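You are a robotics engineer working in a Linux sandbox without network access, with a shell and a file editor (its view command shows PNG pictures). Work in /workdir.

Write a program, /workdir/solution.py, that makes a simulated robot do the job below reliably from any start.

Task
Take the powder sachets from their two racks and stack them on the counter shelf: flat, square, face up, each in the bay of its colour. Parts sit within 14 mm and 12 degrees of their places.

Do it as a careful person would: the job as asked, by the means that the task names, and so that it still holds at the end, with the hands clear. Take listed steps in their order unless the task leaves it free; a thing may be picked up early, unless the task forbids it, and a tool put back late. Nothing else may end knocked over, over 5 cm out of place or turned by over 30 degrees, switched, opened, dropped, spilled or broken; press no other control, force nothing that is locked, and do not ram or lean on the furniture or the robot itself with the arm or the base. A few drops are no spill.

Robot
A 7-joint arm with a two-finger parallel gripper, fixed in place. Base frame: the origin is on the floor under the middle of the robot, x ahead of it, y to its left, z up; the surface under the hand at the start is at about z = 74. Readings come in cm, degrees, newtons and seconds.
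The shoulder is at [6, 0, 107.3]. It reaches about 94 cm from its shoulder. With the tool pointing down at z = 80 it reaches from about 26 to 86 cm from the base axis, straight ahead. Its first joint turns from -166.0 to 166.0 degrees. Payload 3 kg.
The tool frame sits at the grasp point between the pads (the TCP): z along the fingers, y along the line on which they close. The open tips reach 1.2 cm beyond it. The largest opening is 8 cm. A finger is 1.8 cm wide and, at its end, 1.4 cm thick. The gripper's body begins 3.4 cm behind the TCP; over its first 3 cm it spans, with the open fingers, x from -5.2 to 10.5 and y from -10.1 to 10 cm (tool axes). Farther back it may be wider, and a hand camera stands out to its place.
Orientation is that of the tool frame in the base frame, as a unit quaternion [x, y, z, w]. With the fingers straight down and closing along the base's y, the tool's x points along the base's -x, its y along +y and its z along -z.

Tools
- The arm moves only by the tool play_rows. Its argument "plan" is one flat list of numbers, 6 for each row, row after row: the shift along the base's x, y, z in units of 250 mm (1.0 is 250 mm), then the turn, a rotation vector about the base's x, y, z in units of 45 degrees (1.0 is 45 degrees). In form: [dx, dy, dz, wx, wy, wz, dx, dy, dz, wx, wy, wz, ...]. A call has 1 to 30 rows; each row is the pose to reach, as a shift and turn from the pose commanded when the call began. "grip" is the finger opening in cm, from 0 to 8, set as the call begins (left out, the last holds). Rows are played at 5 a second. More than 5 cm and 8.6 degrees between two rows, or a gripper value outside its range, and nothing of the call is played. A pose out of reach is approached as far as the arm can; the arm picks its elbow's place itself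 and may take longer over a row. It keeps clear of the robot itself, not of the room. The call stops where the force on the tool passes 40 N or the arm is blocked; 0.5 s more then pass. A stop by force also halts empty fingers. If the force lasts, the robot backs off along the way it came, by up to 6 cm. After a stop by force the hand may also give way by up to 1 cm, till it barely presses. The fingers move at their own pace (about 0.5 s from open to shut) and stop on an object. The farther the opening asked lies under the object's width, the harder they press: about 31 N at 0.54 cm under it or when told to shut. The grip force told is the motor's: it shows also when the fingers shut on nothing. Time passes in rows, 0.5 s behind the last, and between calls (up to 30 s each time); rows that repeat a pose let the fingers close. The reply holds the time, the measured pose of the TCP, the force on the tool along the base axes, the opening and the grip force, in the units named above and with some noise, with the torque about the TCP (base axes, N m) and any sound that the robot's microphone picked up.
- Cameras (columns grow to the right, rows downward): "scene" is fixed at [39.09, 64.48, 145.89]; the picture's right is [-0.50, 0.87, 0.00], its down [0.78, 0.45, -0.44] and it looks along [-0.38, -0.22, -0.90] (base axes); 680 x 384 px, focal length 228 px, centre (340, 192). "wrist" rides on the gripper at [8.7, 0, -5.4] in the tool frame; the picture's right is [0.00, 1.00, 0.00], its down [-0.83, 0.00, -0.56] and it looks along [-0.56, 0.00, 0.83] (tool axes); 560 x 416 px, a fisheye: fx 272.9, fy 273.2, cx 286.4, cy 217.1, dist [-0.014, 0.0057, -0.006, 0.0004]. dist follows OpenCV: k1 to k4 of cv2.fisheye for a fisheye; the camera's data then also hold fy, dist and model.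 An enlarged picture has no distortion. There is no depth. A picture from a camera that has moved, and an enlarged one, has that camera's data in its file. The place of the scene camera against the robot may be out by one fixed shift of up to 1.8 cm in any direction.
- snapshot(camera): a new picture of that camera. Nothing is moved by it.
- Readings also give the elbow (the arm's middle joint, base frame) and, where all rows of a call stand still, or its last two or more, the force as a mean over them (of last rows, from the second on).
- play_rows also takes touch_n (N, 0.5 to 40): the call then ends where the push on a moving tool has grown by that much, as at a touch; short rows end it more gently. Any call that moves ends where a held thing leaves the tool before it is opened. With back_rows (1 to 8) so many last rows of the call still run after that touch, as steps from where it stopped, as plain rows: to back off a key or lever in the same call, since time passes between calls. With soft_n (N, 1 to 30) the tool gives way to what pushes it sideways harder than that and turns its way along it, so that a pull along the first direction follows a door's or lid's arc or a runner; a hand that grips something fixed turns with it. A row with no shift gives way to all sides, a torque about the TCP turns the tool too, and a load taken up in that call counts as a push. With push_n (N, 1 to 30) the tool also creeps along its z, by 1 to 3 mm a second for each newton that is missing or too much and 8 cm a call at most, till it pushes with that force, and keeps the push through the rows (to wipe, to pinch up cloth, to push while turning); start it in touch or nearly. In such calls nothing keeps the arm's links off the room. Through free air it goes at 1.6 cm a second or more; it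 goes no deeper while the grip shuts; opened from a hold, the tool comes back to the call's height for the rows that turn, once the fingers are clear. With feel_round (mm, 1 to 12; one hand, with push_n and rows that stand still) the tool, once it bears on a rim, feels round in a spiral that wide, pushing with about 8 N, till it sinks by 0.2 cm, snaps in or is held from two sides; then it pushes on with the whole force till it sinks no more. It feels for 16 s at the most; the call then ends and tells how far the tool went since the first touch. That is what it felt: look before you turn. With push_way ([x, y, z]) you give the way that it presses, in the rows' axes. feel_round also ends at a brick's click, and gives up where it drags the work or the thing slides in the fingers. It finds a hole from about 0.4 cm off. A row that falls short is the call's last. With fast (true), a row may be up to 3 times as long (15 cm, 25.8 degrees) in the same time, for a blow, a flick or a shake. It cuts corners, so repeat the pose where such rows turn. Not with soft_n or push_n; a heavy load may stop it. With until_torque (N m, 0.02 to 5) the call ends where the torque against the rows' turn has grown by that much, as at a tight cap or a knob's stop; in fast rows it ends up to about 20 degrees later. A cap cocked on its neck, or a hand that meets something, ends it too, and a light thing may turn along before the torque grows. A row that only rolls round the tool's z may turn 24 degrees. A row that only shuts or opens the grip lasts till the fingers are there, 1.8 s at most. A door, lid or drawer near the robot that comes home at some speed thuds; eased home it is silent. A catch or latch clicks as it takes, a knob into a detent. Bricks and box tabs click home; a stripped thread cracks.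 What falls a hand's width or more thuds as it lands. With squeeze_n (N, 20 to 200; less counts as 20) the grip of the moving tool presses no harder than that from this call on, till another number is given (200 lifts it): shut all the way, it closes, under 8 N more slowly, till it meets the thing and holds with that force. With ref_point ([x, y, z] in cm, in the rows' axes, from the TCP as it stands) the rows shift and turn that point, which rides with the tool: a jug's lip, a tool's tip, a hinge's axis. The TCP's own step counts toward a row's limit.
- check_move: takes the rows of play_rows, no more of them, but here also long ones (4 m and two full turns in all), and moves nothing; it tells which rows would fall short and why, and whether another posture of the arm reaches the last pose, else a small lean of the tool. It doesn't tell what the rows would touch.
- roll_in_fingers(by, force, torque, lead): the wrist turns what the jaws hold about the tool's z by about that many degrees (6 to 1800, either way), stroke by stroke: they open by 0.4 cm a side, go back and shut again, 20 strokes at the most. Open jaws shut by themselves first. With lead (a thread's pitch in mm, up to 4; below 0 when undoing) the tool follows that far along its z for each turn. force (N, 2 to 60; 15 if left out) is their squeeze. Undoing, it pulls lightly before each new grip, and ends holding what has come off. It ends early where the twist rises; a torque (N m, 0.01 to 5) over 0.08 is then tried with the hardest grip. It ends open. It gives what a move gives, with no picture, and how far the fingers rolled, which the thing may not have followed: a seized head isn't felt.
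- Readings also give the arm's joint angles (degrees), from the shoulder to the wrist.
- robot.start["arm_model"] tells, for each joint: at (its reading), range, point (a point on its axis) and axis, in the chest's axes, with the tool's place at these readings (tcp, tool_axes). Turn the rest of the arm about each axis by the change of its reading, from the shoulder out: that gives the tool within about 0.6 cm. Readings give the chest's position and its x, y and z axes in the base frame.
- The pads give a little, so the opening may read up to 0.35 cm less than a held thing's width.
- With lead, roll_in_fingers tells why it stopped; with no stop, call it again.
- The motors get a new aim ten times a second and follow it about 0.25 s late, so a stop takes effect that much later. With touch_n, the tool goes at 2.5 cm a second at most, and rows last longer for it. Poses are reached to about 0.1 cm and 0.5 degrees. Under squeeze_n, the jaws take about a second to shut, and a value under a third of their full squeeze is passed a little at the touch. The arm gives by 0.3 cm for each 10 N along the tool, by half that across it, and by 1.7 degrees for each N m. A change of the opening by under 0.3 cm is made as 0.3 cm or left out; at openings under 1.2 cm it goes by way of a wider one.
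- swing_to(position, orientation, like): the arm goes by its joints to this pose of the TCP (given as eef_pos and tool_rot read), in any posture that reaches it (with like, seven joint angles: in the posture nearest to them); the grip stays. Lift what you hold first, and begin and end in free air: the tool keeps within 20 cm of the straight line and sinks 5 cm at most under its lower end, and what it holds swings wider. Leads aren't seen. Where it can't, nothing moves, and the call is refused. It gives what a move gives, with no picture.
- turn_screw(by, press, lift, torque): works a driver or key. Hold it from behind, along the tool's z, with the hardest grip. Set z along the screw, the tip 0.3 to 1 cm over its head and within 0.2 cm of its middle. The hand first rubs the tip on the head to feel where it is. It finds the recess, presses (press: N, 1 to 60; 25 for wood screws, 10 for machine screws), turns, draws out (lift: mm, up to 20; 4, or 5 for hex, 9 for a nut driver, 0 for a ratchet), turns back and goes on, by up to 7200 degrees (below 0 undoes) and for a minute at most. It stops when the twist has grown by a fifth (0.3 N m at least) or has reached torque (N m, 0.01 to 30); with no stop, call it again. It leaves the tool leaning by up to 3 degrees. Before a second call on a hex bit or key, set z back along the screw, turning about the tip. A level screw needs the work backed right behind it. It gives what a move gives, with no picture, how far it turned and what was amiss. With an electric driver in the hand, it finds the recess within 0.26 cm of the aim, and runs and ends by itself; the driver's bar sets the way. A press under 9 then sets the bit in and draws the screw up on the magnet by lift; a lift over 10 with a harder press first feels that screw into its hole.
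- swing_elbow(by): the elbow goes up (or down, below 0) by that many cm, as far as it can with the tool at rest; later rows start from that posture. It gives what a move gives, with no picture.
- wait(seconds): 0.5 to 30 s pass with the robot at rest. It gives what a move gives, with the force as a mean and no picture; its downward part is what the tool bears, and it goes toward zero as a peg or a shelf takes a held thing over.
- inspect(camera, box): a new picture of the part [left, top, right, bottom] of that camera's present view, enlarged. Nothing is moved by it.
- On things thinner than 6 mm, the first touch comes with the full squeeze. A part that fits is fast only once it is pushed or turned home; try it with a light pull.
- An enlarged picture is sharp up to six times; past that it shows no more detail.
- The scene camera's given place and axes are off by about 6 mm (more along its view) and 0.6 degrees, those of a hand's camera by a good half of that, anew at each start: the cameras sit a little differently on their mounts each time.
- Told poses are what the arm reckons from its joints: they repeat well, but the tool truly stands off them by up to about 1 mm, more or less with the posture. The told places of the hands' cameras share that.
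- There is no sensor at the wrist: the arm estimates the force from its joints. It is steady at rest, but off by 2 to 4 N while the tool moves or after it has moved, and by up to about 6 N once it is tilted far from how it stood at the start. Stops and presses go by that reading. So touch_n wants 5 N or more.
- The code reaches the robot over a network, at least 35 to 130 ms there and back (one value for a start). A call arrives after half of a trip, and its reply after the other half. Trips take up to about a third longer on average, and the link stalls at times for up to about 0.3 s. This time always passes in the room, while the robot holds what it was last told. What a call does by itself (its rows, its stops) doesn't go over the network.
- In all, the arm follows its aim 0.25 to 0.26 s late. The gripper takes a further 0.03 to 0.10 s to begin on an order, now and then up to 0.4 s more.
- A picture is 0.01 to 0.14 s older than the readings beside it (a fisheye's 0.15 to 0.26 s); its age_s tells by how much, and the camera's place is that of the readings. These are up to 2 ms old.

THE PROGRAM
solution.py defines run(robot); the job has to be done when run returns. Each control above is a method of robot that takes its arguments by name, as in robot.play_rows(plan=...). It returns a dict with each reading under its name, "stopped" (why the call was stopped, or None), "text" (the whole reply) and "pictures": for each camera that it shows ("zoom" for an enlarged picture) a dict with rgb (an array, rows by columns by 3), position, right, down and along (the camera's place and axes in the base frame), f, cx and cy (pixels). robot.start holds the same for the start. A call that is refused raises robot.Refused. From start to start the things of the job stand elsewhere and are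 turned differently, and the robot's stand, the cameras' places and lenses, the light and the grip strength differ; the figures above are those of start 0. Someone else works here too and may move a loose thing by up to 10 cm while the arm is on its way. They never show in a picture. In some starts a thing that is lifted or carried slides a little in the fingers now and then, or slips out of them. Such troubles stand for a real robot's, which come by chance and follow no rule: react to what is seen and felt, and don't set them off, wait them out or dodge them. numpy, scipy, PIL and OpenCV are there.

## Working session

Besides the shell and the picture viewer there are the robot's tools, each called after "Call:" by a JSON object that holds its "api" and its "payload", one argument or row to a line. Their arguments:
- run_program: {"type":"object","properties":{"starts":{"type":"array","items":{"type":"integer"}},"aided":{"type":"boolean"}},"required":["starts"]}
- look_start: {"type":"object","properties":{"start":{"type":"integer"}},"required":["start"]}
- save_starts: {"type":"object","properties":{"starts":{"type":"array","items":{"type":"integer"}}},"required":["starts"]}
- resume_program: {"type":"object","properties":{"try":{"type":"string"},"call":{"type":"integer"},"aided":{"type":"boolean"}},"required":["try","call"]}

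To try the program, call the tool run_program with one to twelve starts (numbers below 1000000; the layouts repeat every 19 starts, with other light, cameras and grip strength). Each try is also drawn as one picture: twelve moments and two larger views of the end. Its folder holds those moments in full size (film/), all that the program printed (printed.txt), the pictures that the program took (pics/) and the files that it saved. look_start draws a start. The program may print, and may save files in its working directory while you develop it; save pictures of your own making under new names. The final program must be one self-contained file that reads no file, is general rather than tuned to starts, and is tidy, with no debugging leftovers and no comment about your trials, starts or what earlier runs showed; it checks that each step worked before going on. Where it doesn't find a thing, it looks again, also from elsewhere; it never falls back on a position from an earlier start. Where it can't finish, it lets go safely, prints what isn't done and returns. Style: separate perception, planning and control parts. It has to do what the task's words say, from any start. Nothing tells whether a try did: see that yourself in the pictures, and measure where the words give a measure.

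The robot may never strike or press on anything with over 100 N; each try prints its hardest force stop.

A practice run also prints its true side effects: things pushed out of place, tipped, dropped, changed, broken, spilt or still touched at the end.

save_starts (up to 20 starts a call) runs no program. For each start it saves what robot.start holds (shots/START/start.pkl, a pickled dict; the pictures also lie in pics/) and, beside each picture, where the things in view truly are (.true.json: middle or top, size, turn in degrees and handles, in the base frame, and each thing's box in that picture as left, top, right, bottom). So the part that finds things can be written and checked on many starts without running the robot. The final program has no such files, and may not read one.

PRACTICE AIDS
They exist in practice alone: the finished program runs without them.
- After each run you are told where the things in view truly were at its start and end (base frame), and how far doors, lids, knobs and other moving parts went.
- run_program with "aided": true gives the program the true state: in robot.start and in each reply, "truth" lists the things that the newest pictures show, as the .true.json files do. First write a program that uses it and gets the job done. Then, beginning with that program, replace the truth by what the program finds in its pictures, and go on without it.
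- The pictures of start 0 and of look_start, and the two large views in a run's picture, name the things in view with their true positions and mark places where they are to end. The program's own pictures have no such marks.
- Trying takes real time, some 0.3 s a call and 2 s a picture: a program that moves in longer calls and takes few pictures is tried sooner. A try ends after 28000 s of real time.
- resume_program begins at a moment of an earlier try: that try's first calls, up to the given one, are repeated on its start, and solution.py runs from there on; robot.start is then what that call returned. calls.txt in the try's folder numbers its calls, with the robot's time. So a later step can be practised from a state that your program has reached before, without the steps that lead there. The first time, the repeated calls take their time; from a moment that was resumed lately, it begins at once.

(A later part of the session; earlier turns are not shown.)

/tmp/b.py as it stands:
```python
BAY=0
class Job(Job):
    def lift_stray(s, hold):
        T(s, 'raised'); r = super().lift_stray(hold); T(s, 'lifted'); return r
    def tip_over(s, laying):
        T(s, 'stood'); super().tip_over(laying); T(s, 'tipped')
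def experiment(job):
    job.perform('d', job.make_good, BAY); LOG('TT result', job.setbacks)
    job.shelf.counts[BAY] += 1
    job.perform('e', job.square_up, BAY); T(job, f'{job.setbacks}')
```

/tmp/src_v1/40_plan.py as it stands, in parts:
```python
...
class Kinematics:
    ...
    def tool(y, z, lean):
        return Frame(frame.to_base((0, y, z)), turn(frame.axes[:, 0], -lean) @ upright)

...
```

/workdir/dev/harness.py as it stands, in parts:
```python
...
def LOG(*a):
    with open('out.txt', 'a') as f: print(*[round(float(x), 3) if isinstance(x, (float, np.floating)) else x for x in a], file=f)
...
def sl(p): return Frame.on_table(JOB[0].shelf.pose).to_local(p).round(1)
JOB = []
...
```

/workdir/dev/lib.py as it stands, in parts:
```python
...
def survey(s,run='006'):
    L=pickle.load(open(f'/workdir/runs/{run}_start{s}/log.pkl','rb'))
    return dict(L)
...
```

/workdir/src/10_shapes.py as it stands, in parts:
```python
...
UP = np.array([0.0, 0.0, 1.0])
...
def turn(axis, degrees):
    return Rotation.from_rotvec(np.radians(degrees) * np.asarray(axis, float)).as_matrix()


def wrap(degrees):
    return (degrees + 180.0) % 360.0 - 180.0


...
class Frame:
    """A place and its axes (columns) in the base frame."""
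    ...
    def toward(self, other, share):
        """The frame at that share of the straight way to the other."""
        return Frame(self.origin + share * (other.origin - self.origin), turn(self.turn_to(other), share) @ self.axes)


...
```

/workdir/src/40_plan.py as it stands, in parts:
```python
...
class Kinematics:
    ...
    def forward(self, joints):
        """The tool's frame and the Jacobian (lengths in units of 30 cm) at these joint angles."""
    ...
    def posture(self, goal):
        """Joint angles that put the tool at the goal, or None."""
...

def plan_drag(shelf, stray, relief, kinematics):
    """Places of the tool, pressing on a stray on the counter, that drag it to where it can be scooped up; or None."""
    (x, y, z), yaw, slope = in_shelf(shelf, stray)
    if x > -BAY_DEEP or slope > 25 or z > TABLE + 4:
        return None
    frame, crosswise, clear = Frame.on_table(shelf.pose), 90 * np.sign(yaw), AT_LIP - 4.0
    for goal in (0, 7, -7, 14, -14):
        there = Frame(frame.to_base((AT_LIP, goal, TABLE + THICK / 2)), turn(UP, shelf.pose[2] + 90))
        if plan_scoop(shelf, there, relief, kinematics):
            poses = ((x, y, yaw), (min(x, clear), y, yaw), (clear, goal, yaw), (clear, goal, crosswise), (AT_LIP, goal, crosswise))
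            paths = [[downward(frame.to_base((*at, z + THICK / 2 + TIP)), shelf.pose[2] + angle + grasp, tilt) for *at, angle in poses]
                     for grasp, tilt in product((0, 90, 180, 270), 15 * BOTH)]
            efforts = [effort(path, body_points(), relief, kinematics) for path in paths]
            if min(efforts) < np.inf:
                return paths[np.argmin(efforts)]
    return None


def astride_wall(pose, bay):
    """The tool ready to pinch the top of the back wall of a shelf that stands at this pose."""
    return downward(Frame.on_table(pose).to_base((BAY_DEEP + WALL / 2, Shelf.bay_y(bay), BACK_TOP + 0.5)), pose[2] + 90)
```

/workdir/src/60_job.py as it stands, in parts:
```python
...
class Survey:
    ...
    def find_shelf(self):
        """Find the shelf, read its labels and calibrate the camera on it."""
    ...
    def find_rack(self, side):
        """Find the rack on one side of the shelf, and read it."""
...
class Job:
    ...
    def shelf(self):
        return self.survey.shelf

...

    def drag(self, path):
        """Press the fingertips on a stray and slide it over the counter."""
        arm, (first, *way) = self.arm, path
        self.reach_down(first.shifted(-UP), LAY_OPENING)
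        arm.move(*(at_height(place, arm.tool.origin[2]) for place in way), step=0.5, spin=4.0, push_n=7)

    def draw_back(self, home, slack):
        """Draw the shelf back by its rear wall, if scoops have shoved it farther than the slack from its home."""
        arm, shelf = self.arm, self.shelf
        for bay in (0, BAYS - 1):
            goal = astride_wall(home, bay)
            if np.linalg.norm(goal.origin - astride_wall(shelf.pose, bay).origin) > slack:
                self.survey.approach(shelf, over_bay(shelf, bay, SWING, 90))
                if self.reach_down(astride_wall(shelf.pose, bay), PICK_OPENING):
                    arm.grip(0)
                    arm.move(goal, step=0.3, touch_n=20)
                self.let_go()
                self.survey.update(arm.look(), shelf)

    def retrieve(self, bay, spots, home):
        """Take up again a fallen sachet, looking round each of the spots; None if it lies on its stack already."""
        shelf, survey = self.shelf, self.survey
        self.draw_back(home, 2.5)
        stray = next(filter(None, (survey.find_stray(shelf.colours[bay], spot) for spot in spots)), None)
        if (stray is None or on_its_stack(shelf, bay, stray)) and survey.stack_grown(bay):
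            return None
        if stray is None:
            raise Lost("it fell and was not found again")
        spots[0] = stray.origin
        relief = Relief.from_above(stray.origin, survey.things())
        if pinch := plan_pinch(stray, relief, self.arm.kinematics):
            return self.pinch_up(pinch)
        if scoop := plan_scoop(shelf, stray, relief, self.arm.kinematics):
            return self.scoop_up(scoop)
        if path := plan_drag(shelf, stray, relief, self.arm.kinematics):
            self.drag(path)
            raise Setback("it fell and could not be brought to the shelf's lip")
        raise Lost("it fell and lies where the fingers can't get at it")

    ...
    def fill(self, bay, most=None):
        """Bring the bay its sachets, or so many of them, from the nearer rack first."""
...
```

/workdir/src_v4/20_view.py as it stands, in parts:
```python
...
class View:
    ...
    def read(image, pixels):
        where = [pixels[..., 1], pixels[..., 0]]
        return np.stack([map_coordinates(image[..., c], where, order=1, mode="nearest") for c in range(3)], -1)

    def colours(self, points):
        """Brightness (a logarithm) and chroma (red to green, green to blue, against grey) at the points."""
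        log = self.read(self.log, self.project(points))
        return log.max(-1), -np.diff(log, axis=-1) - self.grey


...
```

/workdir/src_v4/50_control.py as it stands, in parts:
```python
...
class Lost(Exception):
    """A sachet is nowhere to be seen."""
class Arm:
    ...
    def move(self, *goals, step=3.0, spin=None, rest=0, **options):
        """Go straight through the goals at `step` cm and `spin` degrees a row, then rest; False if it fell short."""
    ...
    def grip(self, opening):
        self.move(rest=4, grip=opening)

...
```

```bash
cd /workdir && for f in dev/build.sh dev/harness.py dev/x5.py dev/res.sh dev/mkres.py dev/last.sh dev/y11.py dev/sum.sh dev/k2.py dev/lib.py; do echo "=== $f"; cat $f; done
```

```text
=== dev/build.sh
#!/bin/sh
cd /workdir; cat src/*.py > solution.py; [ "$1" = final ] || cat dev/harness.py $1 >> solution.py; python3 -c "import solution"
=== dev/harness.py


# ---- development harness ----
import pickle, time, traceback
np.set_printoptions(precision=2, suppress=True, linewidth=200)
def LOG(*a):
    with open('out.txt', 'a') as f: print(*[round(float(x), 3) if isinstance(x, (float, np.floating)) else x for x in a], file=f)
class Spy:
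    KNOWN = ('time','eef_pos','tool_rot','force','torque','finger_gap','grip_force','joint angles','elbow','chest position','chest axes',"joints allow a turn about the tool's z of", 'mean force')
    def __init__(s, r):
        s.r = r; s.start = r.start; s.Refused = r.Refused; s.n = 0; s.last = r.start; s.pics = []; s.seen = []; s.job = None
        s.truth(r.start)
    def truth(s, o):
        for t in o.get('truth', []):
            c = np.array(t['centre']); key = np.r_[c, t.get('tilt', 0) / 10]
            if s.n and s.last['grip_force'] > 8 and 'sachet' in t['name'] and c[2] > 88:
                LOG('      H', s.job.arm.tool.to_local(c), t.get('tilt'), round(t['foot_top_z'][1] - t['foot_top_z'][0], 1))
            elif all(np.abs(key - k).max() > 0.35 for k in s.seen):
                s.seen.append(key)
                if s.n > 12 and (abs(c[2] - 79.3) > .15 or 'sachet' not in t['name']): LOG('      T', t['name'][-12:], t['centre'], t['yaw'], t.get('tilt'), t.get('foot_top_z'))
    def __getattr__(s, name):
        def call(**kw):
            try: o = getattr(s.r, name)(**kw)
            except s.r.Refused as e:
                LOG('   !! REFUSED', name, e); raise
            s.n += 1
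            if 'eef_pos' in o:
                s.last = o
                ex = [l[:110] for l in o['text'].split('\n') if l.split(':')[0] not in s.KNOWN and l != o['stopped']]
                if len(kw.get('plan', [])) != 6 or ex or o['stopped']:
                    LOG(f'   #{s.n}', name[:5], o['time'], o['eef_pos'], 'F', o['force'], 'g', o['finger_gap'], o['grip_force'], 'q', [round(x) for x in o['joint angles']], (o['stopped'] or '')[:70], *ex)
            else:
                p = {k: dict(v, rgb=cv2.imencode('.png', np.asarray(v['rgb'], np.uint8))[1]) for k, v in o['pictures'].items()}
                j = s.job
                rec = dict(n=s.n, pictures=p, truth=o.get('truth'), state={k: s.last[k] for k in ('eef_pos', 'tool_rot', 'finger_gap', 'time')}, mount=j.arm.mount,
                           shelf=j.shelf and dict(vars(j.shelf)), racks=[dict(pose=r.pose, slots=[x and (x.colour, x.facing) for x in r.slots]) for r in j.survey.racks])
                with open('log.pkl', 'ab') as f: pickle.dump(rec, f)
                LOG(f'   #{s.n} pic')
                s.truth(o)
            return o
        return call
def spy_on(name, say, owner=None):
    f = getattr(owner, name) if owner else globals()[name]
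    def g(*a, **k):
        r = f(*a, **k); w = say(r, *a)
        if w: LOG(name, *w)
        return r
    setattr(owner, name, g) if owner else globals().__setitem__(name, g)
spy_on('best_fit', lambda r, v, t, *a: (t, r[0], r[1], r[1] - t.pose))
spy_on('calibrate', lambda r, v, t: (t.pose, *r, len(v)))
spy_on('match_band', lambda r, v, s, b, l: (b, s.counts[b], l, *r))
spy_on('judge_slots', lambda r, R: (''.join('-' if not x else '?' if x is UNREAD else x.colour[0].upper() if x.facing < 0 else x.colour[0] for x in r), len(R)))
#spy_on('posture', lambda r, k, g: ('!! NONE', g.origin) if r is None else (), Kinematics)
def sl(p): return Frame.on_table(JOB[0].shelf.pose).to_local(p).round(1)
JOB = []
spy_on('fit_stray', lambda r, m, _: (len(m), r[0], r[1].origin, *in_shelf(JOB[0].shelf, r[1]), 'up' if r[1].axes[2, 2] > 0 else 'down'))
spy_on('plan_pinch', lambda r, *a: (r.hold, r.opening, r.cost, 'z', r.path[0].axes[:, 2] @ Frame.on_table(JOB[0].shelf.pose).axes, sl(r.path[0].origin), sl(r.path[-1].origin)) if r else ('none',))
spy_on('plan_scoop', lambda r, *a: (r.hold, r.side, r.lean, sl(r.pushing[0].origin), sl(r.raising[0].origin)) if r else ('none',))
spy_on('plan_drag', lambda r, *a: [sl(p.origin) for p in r] if r else ('none',))
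spy_on('stack_grown', lambda r, *a: (r,))
_Setback = Setback
class Setback(_Setback):
    def __init__(s, m):
        super().__init__(m); LOG('!! SETBACK', m)
_Job, _run = Job, run
class Job(_Job):
    def __init__(s, robot):
        super().__init__(robot); robot.job = s; JOB.append(s)
    def transfer(s, rack, slot, bay):
        LOG('== transfer', rack, slot, bay, s.shelf.counts, 'drawn', rack.drawn); return super().transfer(rack, slot, bay)
    def tip_over(s, laying):
        LOG('stood', s.arm.tool.origin[2] - laying.standing().origin[2]); return super().tip_over(laying)
def run(robot):
    t = time.process_time(); spy = Spy(robot)
    _run(spy)
    LOG('cpu', time.process_time() - t)
=== dev/x5.py
# drops on the way, then the rescue
import random
class Arm(Arm):
    drop = None
    def carry(arm, goal):
        if not arm.drop: return super().carry(goal)
        (f, g), arm.drop = arm.drop, None; a = arm.tool
        half = a.toward(goal, .5)
        if half.axes[:,0] @ arm.kinematics.forward((arm.kinematics.posture(goal) + arm.state["joint angles"]) / 2)[0].axes[:,0] < 0: half = Frame(half.origin, turn(UP, 180) @ half.axes)
        P = lambda f: a.toward(half, 2 * f) if f < .5 else half.toward(goal, min(2 * f - 1, 1))
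        arm.move(*[P(x) for x in np.linspace(0, f, 4)[1:]], step=5, spin=16, fast=True)
        LOG('DROP f', f, 'g', g, sl(arm.tool.origin), 'call', arm.robot.n)
        arm.move(P(f + .15), P(f + .3), step=5, spin=16, fast=True, grip=g); arm.grip(2.3)
        return False
class Job(Job):
    def work(s):
        s.survey.find_shelf()
        for side in (1, -1): s.survey.find_rack(side)
        rnd = random.Random(s.arm.state['time'] + s.arm.state['eef_pos'][0])
        for bay, colour in enumerate(s.shelf.colours):
            todo = [(rack, slot) for rack in s.survey.racks for slot in reversed(rack.filled()) if rack.slots[slot].colour == colour]
            k = rnd.randrange(5)
            for rack, slot in todo[:k]: s.perform('t', s.transfer, rack, slot, bay)
            s.arm.drop = rnd.uniform(.05, 1.1), 1.7
            s.perform('d', s.transfer, *todo[k], bay)
            LOG('RESULT', colour, k, s.setbacks.get('d', 'ok'))
            if s.setbacks: break
        s.survey.racks = []
=== dev/res.sh
#!/bin/sh
# rescue digest
for d in /workdir/runs/$1_start${2:-*}; do echo "== $d"; awk '/^DROP/{on=1} /^RESULT/{print; on=0} on' $d/out.txt | grep -E '^(DROP|RESULT|fit_stray|plan_pinch|stack_grown|!!|posture|stood)|   !!' | cut -c1-170; done
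=== dev/mkres.py
# usage: mkres.py RUN_startS CALL body.py  -> builds solution.py that restores the survey state as of that call
exec(open('/workdir/dev/lib.py').read())
import subprocess
run,call,body=sys.argv[1],int(sys.argv[2]),sys.argv[3]
D=load(f'/workdir/runs/{run}/log.pkl'); r=D[max(n for n in D if n<=call)]
s=int(run.split('start')[1]); import os
st=pickle.load(open(f'/workdir/shots/{s if os.path.exists(f"/workdir/shots/{s}") else s%19}/start.pkl','rb'))
nxt=D[min([n for n in D if n>call] or [max(D)])]
L=lambda x:np.asarray(x).tolist()
txt=f'''
MODEL = {dict(arm_model=st['arm_model'], **{'chest position':st['chest position']})!r}
def restore(robot):
    robot.start = dict(robot.start, **MODEL); robot.n = {call}
    job = Job(robot); job.arm.mount = np.array({L(r['mount'])})
    job.survey.shelf = Shelf(np.array({L(r['shelf']['pose'])}), {r['shelf']['colours']}, {nxt['shelf']['counts']})
    job.survey.racks = [Rack(np.array(p), 1 - 2 * i, [y and Sachet(*y) for y in sl_]) for i, (p, sl_) in enumerate({[(L(x['pose']),x['slots']) for x in nxt['racks']]})]
    return job
def T(job, tag='', cam='scene'):
    o = job.arm.robot.r.snapshot(camera=cam); F = Frame.on_table(job.shelf.pose); out = []
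    job.arm.robot.n += 1
    cv2.imwrite(f't{{job.arm.robot.n}}.png', np.asarray(o['pictures'][cam]['rgb'], np.uint8)[:, :, ::-1])
    for t in o.get('truth', []):
        c = F.to_local(t['centre'])
        if abs(c[1]) < 22 and 'rack' not in t['name'] and ('sachet' in t['name'] or 'shelf' in t['name']): out.append(f"{{t['name'][-5:]}} {{c.round(2)}} y{{wrap(t['yaw']-job.shelf.pose[2]-90):.0f}} t{{t.get('tilt')}} {{t.get('foot_top_z')}}")
    LOG('TT', tag, sl(job.arm.tool.origin), 'F', (np.array(job.arm.state['force']) @ F.axes).round(1), ' | '.join(out))
def run(robot):
    experiment(restore(Spy(robot)))
'''
open('/tmp/res_head.py','w').write(txt+open(body).read())
subprocess.run(['/workdir/dev/build.sh','/tmp/res_head.py'])
=== dev/last.sh
#!/bin/sh
cd /workdir; d=$(ls -d runs/*_start* | tail -1); grep -E '^TT|stopped|!!|best_fit the shelf|fit_stray|plan_' $d/out.txt | sed -E "s, stopped in row.*, STOP,; s,achet ,,g" | cut -c1-${1:-190}; cat $d/printed.txt
=== dev/y11.py
class Job(Job):
    def lift_stray(s, hold):
        T(s, 'raised'); r = super().lift_stray(hold); T(s, 'lifted'); return r
    def tip_over(s, laying):
        T(s, 'stood'); super().tip_over(laying); T(s, 'tipped')
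def experiment(job):
    job.perform('d', job.make_good, BAY); LOG('TT result', job.setbacks)
    job.shelf.counts[BAY] += 1
    job.perform('e', job.square_up, BAY); T(job, f'{job.setbacks}')
=== dev/sum.sh
#!/bin/sh
cd /workdir; python3 dev/acc.py $1 $2
for d in runs/$1_start*; do echo "$d: $(grep judge_slots $d/out.txt | awk '{printf "%s(%s) ", $2, $3}') maxdrawn $(grep '== transfer' $d/out.txt | awk '{if($NF>m)m=$NF}END{print m+0}') stood $(grep '^stood' $d/out.txt | awk 'NR==1{a=$2;b=$2}{if($2<a)a=$2;if($2>b)b=$2}END{print a,b}') offs $(grep held_offset $d/out.txt | grep -v ' 0.0$' | tr '\n' ' ') $(tail -1 $d/out.txt)"; grep '!!' $d/out.txt | cut -c1-120 | sort | uniq -c; grep 'left the tool' $d/out.txt | cut -c1-50; done
=== dev/k2.py
exec(open('/workdir/dev/lib.py').read())
S=pickle.load(open('/workdir/dev/shelves.pkl','rb'))
for s in range(19):
    st=pickle.load(open(f'/workdir/shots/{s}/start.pkl','rb')); K=Kinematics(st)
    pose=np.array(S[s]); sh=Shelf(pose,list(COLOURS),[1,1,1]); F=Frame.on_table(pose)
    racks=[Rack(p,1-2*i) for i,p in enumerate(true_racks(s))]
    things=[sh,*racks,*Beyond.all_round(sh,racks)]; R=Relief.from_above(F.to_base((0,0,0)),things)
    out=[]
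    for y in (0,7,-7,14,-14):
        p=plan_scoop(sh,Frame(F.to_base((-14.6,y,74.7)),F.axes@turn(UP,90)),R,K); out.append(p and int(p.lean))
    for k in (1,3,6):
        sh.counts=[k]*3; R=Relief.from_above(F.to_base((0,0,0)),things)
        for y in (12,0,-12):
            p=plan_scoop(sh,Frame(F.to_base((-1,y,sh.level(0)+.7)),F.axes),R,K); out.append(p and int(p.lean))
    print(s,F.to_local(K.shoulder)[:2].round(),out)
=== dev/lib.py
import glob,pickle,sys,time,json
exec(''.join(open(f).read() for f in sorted(glob.glob('/workdir/src/*.py'))))
np.set_printoptions(precision=2,suppress=True,linewidth=200)
def survey(s,run='006'):
    L=pickle.load(open(f'/workdir/runs/{run}_start{s}/log.pkl','rb'))
    return dict(L)
def true_racks(s):
    t=json.load(open(f'/workdir/shots/{s%19}/pics/000_scene.true.json'))['things']
    c=np.array([x['centre'] for x in t]); out=[]
    for g in (c[:9],c[9:]):
        k=np.arange(len(g))-4; A=np.polyfit(k,g[:,:2],1)
        out.append(np.array([A[1,0],A[1,1],np.degrees(np.arctan2(A[0,1],A[0,0]))]))
    return out
def draw(view,things,sc=2):
    im=cv2.resize((255*(view.rgb[:,:,::-1]/255)**.75).astype(np.uint8),None,fx=sc,fy=sc,interpolation=cv2.INTER_CUBIC)
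    for t in things:
        p=Frame.on_table(t.pose).to_base(t.edges()[0]); p=p[view.sees(p,things)]
        for u in view.project(p): cv2.circle(im,tuple(np.rint((u+.5)*sc-.5).astype(int)),1,(255,255,0),-1)
    return im
def mont(ims,cols,out='/tmp/a.png',sc=1):
    h=max(i.shape[0] for i in ims); w=max(i.shape[1] for i in ims)
    rows=(len(ims)+cols-1)//cols
    M=np.zeros((rows*h,cols*w,3),np.uint8)
    for k,i in enumerate(ims):
        if i.ndim==2: i=np.dstack([i]*3)
        M[k//cols*h:k//cols*h+i.shape[0],k%cols*w:k%cols*w+i.shape[1]]=i
    cv2.imwrite(out,cv2.resize(M,None,fx=sc,fy=sc,interpolation=cv2.INTER_AREA) if sc!=1 else M)
def mkview(D,n,mount=np.zeros(6),gap=8):
    st=D['start']; f=lambda p:Frame(np.array(p['position'],float),np.array([p['right'],p['down'],p['along']],float).T)
    c0=f(st['pictures']['wrist']); T0=Frame(np.array(st['eef_pos']),Rotation.from_quat(st['tool_rot']).as_matrix())
    c=f(D[n]['pictures']['wrist'])
    tool=Frame(c.to_base(c0.to_local(T0.origin)),c.axes@c0.axes.T@T0.axes)
    return View(D[n]['pictures']['wrist'],tool,hand_solids(gap),mount)

def scatter(x,y,cols,size=400,rad=2):
    im=np.full((size,size,3),255,np.uint8); x=np.asarray(x);y=np.asarray(y)
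    x0,x1,y0,y1=x.min(),x.max(),y.min(),y.max()
    f=lambda a,b:(int(35+(a-x0)/(x1-x0)*(size-45)),int(size-20-(b-y0)/(y1-y0)*(size-30)))
    for t in np.linspace(0,1,5):
        a=x0+t*(x1-x0); b=y0+t*(y1-y0)
        cv2.putText(im,f'{a:.2f}',(f(a,y0)[0]-15,size-4),0,.35,(0,0,0),1); cv2.putText(im,f'{b:.2f}',(0,f(x0,b)[1]+4),0,.35,(0,0,0),1)
    for a,b,c,r in zip(x,y,cols,np.broadcast_to(rad,x.shape)): cv2.circle(im,f(a,b),int(r),c,-1)
    return im
BGR=[(0,140,255),(200,0,160),(0,170,0),(90,90,90)]

def load(run):
    f=open(glob.glob(f'/workdir/runs/{run}*/log.pkl')[0] if '/' not in run else run,'rb'); D={}
    while True:
        try: r=pickle.load(f)
        except EOFError: break
        D[r['n']]=r
    return D
def pic(r,cam=None):
    p=r['pictures'][cam or list(r['pictures'])[0]]; return dict(p,rgb=cv2.imdecode(p['rgb'],1))
def rview(r):
    s=r['state']; v=View(pic(r),Frame(np.array(s['eef_pos']),Rotation.from_quat(s['tool_rot']).as_matrix()),hand_solids(s['finger_gap']),r['mount'])
    sh=r['shelf'] and Shelf(**r['shelf'])
    racks=[Rack(x['pose'],1-2*i,[y and Sachet(*y) for y in x['slots']]) for i,x in enumerate(r['racks'])]
    return v,sh,racks
def bgr(r,g=.75): return (255*(pic(r)['rgb'][:,:,::-1]/255)**g).astype(np.uint8)

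def true_rack(r,rack):
    F=Frame.on_table(rack.pose); P=[];K=[]
    for t in r['truth']:
        c=F.to_local(t['centre'])
        if 'rack' in t['name'] and np.hypot(*c[:2])<3: return np.array([*t['centre'][:2],rack.pose[2]+wrap(2*(t['yaw']+90-rack.pose[2]))/2])
        if 'powder' in t['name'] and abs(c[2]-79.3)<.15 and abs(c[1])<3 and abs(c[0])<16 and t['tilt']>80: P.append(t['centre'][:2]);K.append(round(c[0]/3.5))
    if len(K)<3: return None
    A=np.polyfit(K,np.array(P),1); return np.array([A[1,0],A[1,1],np.degrees(np.arctan2(A[0,1],A[0,0]))])
```

```bash
cd /workdir && cat dev/falls.py; python3 dev/falls.py 2>&1 | cut -c1-220 | head -60; ls runs | sed 's/_start.*//' | uniq -c | tr '\n' ' '
```

```text
exec(open('/workdir/dev/lib.py').read())
import re,os
for d in sorted(glob.glob('/workdir/runs/0*_start*')):
    if not os.path.exists(d+'/out.txt') or d.split('/')[-1][:3]<sys.argv[1]: continue
    L=open(d+'/out.txt').read().split('\n'); F=None; cur=''; nt=0; ev=[]
    for i,l in enumerate(L):
        if l.startswith('calibrate'):
            p=[float(x) for x in re.search(r'\[(.*?)\]',l).group(1).split()]; F=Frame.on_table(p)
        if l.startswith('== transfer'): cur=l[16:].split(' drawn')[0]; nt+=1
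        m=re.match(r'\s+#(\d+) (\w+) (\S+) \[(.*?)\] F .* g (\S+) (\S+) q',l)
        if m:
            g,f=float(m.group(5)),float(m.group(6)); held=0.5<g<1.6 and f>8
            if i and globals().get('was') and g<0.3:
                c=F.to_local(eval('['+m.group(4)+']'))
                if c[2]>92 or abs(c[1])<19: ev.append(f'#{m.group(1)} {m.group(2)} {cur} at {c.round(0)}')
                else: ev.append('lift')
            was=held
    print(d.split('/')[-1],nt,'; '.join(ev))
Traceback (most recent call last):
  File "/workdir/dev/falls.py", line 4, in <module>
    if not os.path.exists(d+'/out.txt') or d.split('/')[-1][:3]<sys.argv[1]: continue
                                                                ~~~~~~~~^^^
IndexError: list index out of range
      1 002       1 003       1 004       1 005       7 006       1 007       1 008       6 009       1 010       3 011       1 012       6 013       1 014       6 015       3 016       2 017       2 018       2 019       8 020      12 021       6 022       1 023       1 024       1 025       1 026       1 027       1 028       1 029       1 030       1 031       1 032       1 033       1 034       1 035       1 036       1 037       1 038       1 039       1 040       1 041       1 042       1 043 
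```

View /workdir/start0/pics/000_scene.png

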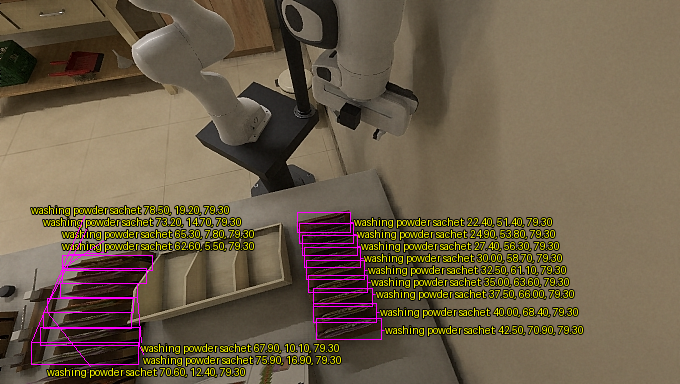

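```bash
cd /workdir && python3 dev/falls.py 009 2>&1 | cut -c1-220 | awk '$2>0' | head -70
```

```text
(no output)
```

```bash
cd /workdir && python3 dev/falls.py 009 2>&1 | cut -c1-220 | head -5; ls runs/021_start21 runs/043_start3 | head -30; head -c 600 runs/021_start21/out.txt; sed -i 's/d.split/d.split/' dev/falls.py; python3 - <<'E'
import glob,os
print([d for d in sorted(glob.glob('/workdir/runs/0*_start*'))][:3])
E
```

```text
Traceback (most recent call last):
  File "/workdir/dev/falls.py", line 14, in <module>
    c=F.to_local(eval('['+m.group(4)+']'))
      ^^^^^^^^^^
AttributeError: 'NoneType' object has no attribute 'to_local'
runs/021_start21:
calls.txt
film
film.png
log.pkl
out.txt
pics
printed.txt
solution.py

runs/043_start3:
calls.txt
film
film.png
out.txt
pics
printed.txt
solution.py
t101.png
t93.png
t95.png
t97.png
t99.png
   #1 swing 1.7 [40.45, 16.06, 108.03] F [-0.8, -0.6, 1.8] g 7.99 0.0 q [24, -30, 0, 147, 1, 63, 0] 
   #3 pic
best_fit the shelf 0.557 [48.52 33.08 44.96] [-7.32  9.84 19.96]
   #4 swing 5.2 [46.4, 31.05, 103.96] F [0.6, -0.3, 0.1] g 7.99 0.1 q [31, 0, 7, 122, -1, 66, -7] 
   #6 pic
   #7 swing 9.1 [45.65, 35.95, 102.0] F [-0.5, -0.6, 0.7] g 7.99 0.0 q [32, 1, 10, 125, 0, 54, 87] 
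   #9 pic
   #10 swing 15.3 [51.4, 30.22, 101.99] F [0.0, -1.5, 2.2] g 7.99 0.0 q [24, 3, 10, 123, 0, 54, -101] 
   #12 pic
   #13 swing 19.1 [48.53, 33.05, 97.0] F [1.5, -2.4, 0.5] g 7.99 0.0 q [32, 6, 6, 127, -1, ['/workdir/runs/002_start4', '/workdir/runs/003_start4', '/workdir/runs/004_start4']
```

```bash
cd /workdir && sed -i "s/if not os.path.exists(d+'\/out.txt') or/if not os.path.exists(d+'\/out.txt') or 'calibrate' not in open(d+'\/out.txt').read() or/" dev/falls.py && python3 dev/falls.py 009 2>&1 | cut -c1-220 | awk '$2>0' | head -70
```

```text
011_start11 15 lift
011_start4 16 
011_start6 11 
012_start6 6 
013_start10 18 
013_start11 18 lift
013_start4 18 
013_start6 18 
013_start8 18 
013_start9 13 #158 swing right rack 3 0 [4, 0, 0] at [  4. -12. 100.]
014_start8 6 
015_start0 18 #210 play_ left rack 8 1 [6, 0, 0] at [-0. -2. 85.]
015_start11 18 
015_start12 18 #135 swing right rack 3 0 [4, 0, 0] at [  8.  -2. 100.]; lift
015_start14 18 
015_start16 18 
015_start9 13 #68 play_ left rack 6 0 [0, 0, 0] at [ 0. 10. 94.]
016_start13 6 
016_start15 8 
016_start3 10 
017_start17 5 
017_start3 4 
018_start1 11 #80 swing left rack 6 0 [0, 0, 0] at [ -5. -18.  95.]; #136 swing left rack 0 0 [0, 0, 0] at [ -4. -19.  95.]; #180 swing right rack 8 0 [0, 0, 0] at [ -5. -22. 103.]
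018_start18 3 #106 swing left rack 4 0 [0, 0, 0] at [ -4. -16.  90.]; #159 swing right rack 8 0 [0, 0, 0] at [ -4. -17.  91.]
019_start1 8 
019_start18 15 
020_start10 4 
020_start12 8 
020_start15 4 
020_start2 3 lift
020_start4 4 
020_start6 8 
020_start7 7 
020_start8 8 
021_start19 8 
021_start20 18 lift
021_start21 18 #114 play_ right rack 8 0 [3, 0, 0] at [-0. 10. 96.]
021_start22 18 
021_start23 18 #103 play_ right rack 8 0 [3, 0, 0] at [ 1.  8. 96.]; #142 play_ right rack 3 0 [3, 0, 0] at [-1. -0. 96.]
021_start24 13 
021_start25 18 
021_start26 18 
021_start27 18 
021_start28 18 #184 play_ left rack 8 1 [6, 0, 0] at [ 0. -2. 86.]; lift; lift
021_start29 18 lift
021_start30 18 
022_start0 4 
022_start1 5 
022_start2 4 
022_start3 3 
022_start4 2 
022_start5 5 lift
```

```bash
cd /workdir && (echo BAY=0; cat dev/y11.py) > /tmp/b.py; python3 dev/mkres.py 022_start4 67 /tmp/b.py; echo ok
```

```text
ok
```

Call:
{"api": "resume_program", "payload": {
  "try": "022_start4",
  "call": 67,
  "aided": true
}}

```text
start 4: the program ran to its end; ended at 262 s after 78 calls; force stops 0; side effects: none; picture: runs/044_start4/film.png
truly, at the start (base frame, cm): washing powder sachet middle [35.9, 40.2, 79.3], turned -90.0 degrees; washing powder sachet middle [39.4, 39.7, 79.3], turned -90.0 degrees; washing powder sachet middle [42.8, 39.3, 79.3], turned -90.0 degrees; washing powder sachet middle [46.3, 38.9, 79.3], turned -90.0 degrees; washing powder sachet middle [49.8, 38.5, 79.3], turned -90.0 degrees; washing powder sachet middle [53.3, 38.0, 79.3], turned -90.0 degrees; washing powder sachet middle [56.7, 37.6, 79.3], turned -90.0 degrees; washing powder sachet middle [60.2, 37.2, 79.3], turned -90.0 degrees; washing powder sachet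 middle [63.7, 36.7, 79.3], turned -90.0 degrees; washing powder sachet middle [37.6, -25.3, 79.3], turned 0.0 degrees; washing powder sachet middle [41.0, -26.2, 79.3], turned 0.0 degrees; washing powder sachet middle [44.4, -27.1, 79.3], turned 0.0 degrees; washing powder sachet middle [47.7, -28.0, 79.3], turned 0.0 degrees; washing powder sachet middle [51.1, -28.9, 79.3], turned 0.0 degrees; washing powder sachet middle [54.5, -29.8, 79.3], turned 0.0 degrees; washing powder sachet middle [57.9, -30.7, 79.3], turned 0.0 degrees
truly, at the end (base frame, cm): washing powder sachet middle [36.0, 40.2, 79.3], turned -6.0 degrees; washing powder sachet middle [39.5, 39.7, 79.3], turned -6.0 degrees; washing powder sachet middle [43.0, 39.3, 79.3], turned -6.0 degrees; washing powder sachet middle [46.4, 38.9, 79.3], turned -6.0 degrees; washing powder sachet middle [52.6, 16.2, 77.0], turned -92.0 degrees; washing powder sachet middle [53.4, 38.0, 79.3], turned -6.0 degrees; washing powder sachet middle [51.3, 15.5, 75.5], turned -91.0 degrees; washing powder sachet middle [60.3, 37.2, 79.3], turned -6.0 degrees; washing powder sachet middle [63.8, 36.7, 79.3], turned -6.0 degrees; washing powder sachet middle [37.6, -25.3, 79.3], turned 0.0 degrees; washing powder sachet middle [41.0, -26.2, 79.3], turned 0.0 degrees; washing powder sachet middle [44.4, -27.1, 79.3], turned 0.0 degrees; washing powder sachet middle [47.7, -28.0, 79.3], turned 0.0 degrees; washing powder sachet middle [51.1, -28.9, 79.3], turned 0.0 degrees; washing powder sachet middle [54.5, -29.8, 79.3], turned 0.0 degrees; washing powder sachet middle [57.9, -30.7, 79.3], turned 0.0 degrees
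```

```bash
cd /workdir && dev/last.sh 230
```

```text
best_fit the shelf 0.845 [51.89  4.04  0.05] [ 0.02 -0.02  0.1 ]
fit_stray 4 0.113 [51.23 15.93 77.08] [-0.65 11.89 77.08] 5.016 3.478 down
plan_pinch none
plan_scoop Hold(face=np.float64(-1.0), span=15.5, depth=1.7, offset=0.0) -1.0 20.0 [-6.3 11.4 79.2] [-3.  12.  78.5]
TT raised [ 4.9 11.9 88.1] F [-2.4  0.3  1.3] [ 1.72 12.55 77.  ] y-2 t180 [76.2, 77.7] | [ 1.02 11.45 75.5 ] y179 t0 [74.8, 76.2]
!! SETBACK it did not come up
best_fit the shelf 0.86 [52.59  4.04 -1.53] [ 0.7  -0.   -1.58]
fit_stray 4 0.114 [53.6  16.55 77.02] [ 0.68 12.53 77.02] 1.544 0.856 down
plan_pinch none
plan_scoop Hold(face=np.float64(-1.0), span=15.5, depth=1.7, offset=0.0) -1.0 20.0 [-5.  12.4 79.2] [-3.  12.  78.5]
TT raised [ 5.  12.  88.2] F [-2.1 -0.7  1.9] [ 5.28 12.5  81.7 ] y-0 t122 [74.7, 88.6] | [ 0.61 11.38 75.5 ] y-179 t0 [74.8, 76.2]
TT lifted [  5.   12.1 104. ] F [ 0.5 -2.6  0.8] [ 4.78 12.39 97.7 ] y1 t88 [89.9, 105.5] | [ 0.5  11.48 75.5 ] y-179 t0 [74.8, 76.2]
best_fit the shelf 0.83 [53.26  3.86 -3.36] [ 0.67 -0.18 -1.83]
TT stood [ 2.5 12.  90.2] F [0.9 0.7 0.9] [ 4.37 11.62 84.3 ] y179 t72 [76.6, 91.9] | [-0.54 11.63 75.5 ] y-178 t0 [74.8, 76.2]
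TT tipped [-3.5 11.9 84.9] F [-0.8  0.4  1.8] [ 0.61 12.4  77.  ] y177 t0 [76.2, 77.7] | [-0.95 11.7  75.5 ] y179 t0 [74.8, 76.2]
best_fit the shelf 0.896 [53.41  4.1  -3.47] [ 0.15  0.24 -0.11]
best_fit the shelf 0.941 [53.37  4.1  -3.57] [-0.04 -0.   -0.1 ]
best_fit the shelf 0.862 [53.35  4.13 -3.63] [-0.03  0.04 -0.06]
best_fit the shelf 0.928 [52.05  4.01 -0.22] [-1.3  -0.12  3.4 ]
TT result {}
best_fit the shelf 0.92 [52.03  4.02 -0.14] [-0.02  0.01  0.09]
TT {} [ 8.7 12.1 99.5] F [ 1.1 -1.2  0.3] [ 0.54 12.18 77.  ] y178 t0 [76.2, 77.7] | [-0.76 11.48 75.5 ] y179 t0 [74.8, 76.2]
```

```bash
cd /workdir && cp -r src src_v5 && python3 - <<'E'
import re
p='src/40_plan.py'; s=open(p).read()
a=s.index('def plan_drag'); b=s.index('def astride_wall')
s=s[:a]+s[b:]; open(p,'w').write(s)
p='src/60_job.py'; s=open(p).read()
a=s.index('    def drag(self'); b=s.index('    def draw_back')
s=s[:a]+s[b:]
a=s.index('        if path := plan_drag'); b=s.index('        raise Lost("it fell and lies where')
s=s[:a]+s[b:]; open(p,'w').write(s)
p='dev/harness.py'; s=open(p).read()
s=re.sub(r"spy_on\('plan_drag'.*\n","",s); open(p,'w').write(s)
E
cat > dev/x5.py <<'E'
# drops on the way, then the rescue
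import random
class Arm(Arm):
    left = 1e9; armed = False; dropped = False
    def carry(arm, goal):
        armed, arm.armed = arm.armed, False
        way = np.linalg.norm(goal.origin - arm.tool.origin)
        if not armed: return super().carry(goal)
        if arm.left > way:
            arm.left -= way; return super().carry(goal)
        f, a = arm.left / way, arm.tool
        arm.left = arm.rnd.uniform(0, GAP); arm.dropped = True
        half = a.toward(goal, .5)
        if half.axes[:,0] @ arm.kinematics.forward((arm.kinematics.posture(goal) + arm.state["joint angles"]) / 2)[0].axes[:,0] < 0: half = Frame(half.origin, turn(UP, 180) @ half.axes)
        P = lambda f: a.toward(half, 2 * f) if f < .5 else half.toward(goal, min(2 * f - 1, 1))
        arm.move(*[P(x) for x in np.linspace(0, f, 4)[1:]], step=5, spin=16, fast=True)
        at = sl(arm.tool.origin); yaw = np.degrees(np.arctan2(arm.tool.axes[1, 0], arm.tool.axes[0, 0])) - JOB[0].shelf.pose[2]
        arm.move(P(f + .15), P(f + .3), step=5, spin=16, fast=True, grip=1.7); arm.grip(2.3)
        LOG('DROP', JOB[0].now, JOB[0].shelf.counts, 'f', round(f, 2), at, 'yaw', round(wrap(2 * yaw) / 2), 'call', arm.robot.n)
        return False
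GAP = 120
class Job(Job):
    drops = 0; bad = set()
    def transfer(s, rack, slot, bay):
        if s.drops >= 6 or bay in s.bad: return
        s.now = s.shelf.colours[bay]; s.arm.armed = min(s.shelf.counts) > 0; s.arm.dropped = False
        try: super().transfer(rack, slot, bay)
        except Setback as e:
            s.bad.add(bay); LOG('RESULT FAIL', e); s.drops += 1; raise
        if s.arm.dropped: s.drops += 1; LOG('RESULT ok')
    def work(s):
        s.arm.rnd = random.Random(SEED + s.arm.state['eef_pos'][0] + s.arm.state['eef_pos'][1]); s.arm.left = s.arm.rnd.uniform(0, GAP)
        s.survey.find_shelf()
        for side in (1, -1): s.survey.find_rack(side)
        for bay in (0, 2, 1): s.fill(bay, most=1)
        for bay in range(3): s.fill(bay)
        s.survey.racks = []
SEED = 0
E
cat > dev/res.sh <<'E'
#!/bin/sh
# rescue digest
for d in /workdir/runs/$1_start${2:-*}; do echo "== $d"; awk '/^DROP/{on=1} /^RESULT/{print; on=0} on' $d/out.txt | grep -E '^(DROP|RESULT|fit_stray|plan_|stack_grown|!!)|   !!|stopped' | grep -v 'plan_.* none' | sed -E 's/^fit_stray [0-9] ([-0-9.]+) \[[^]]*\]/  fit \1/; s/np.float64//g; s/(\.[0-9])[0-9]+/\1/g; s/Hold\(face=/(/; s/ +/ /g; s/ #([0-9]+) .* q \[.*\] (stopped.*)/ #\1 \2/' | cut -c1-${3:-130}; done
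E
dev/build.sh dev/x5.py
```

```text
(no output)
```

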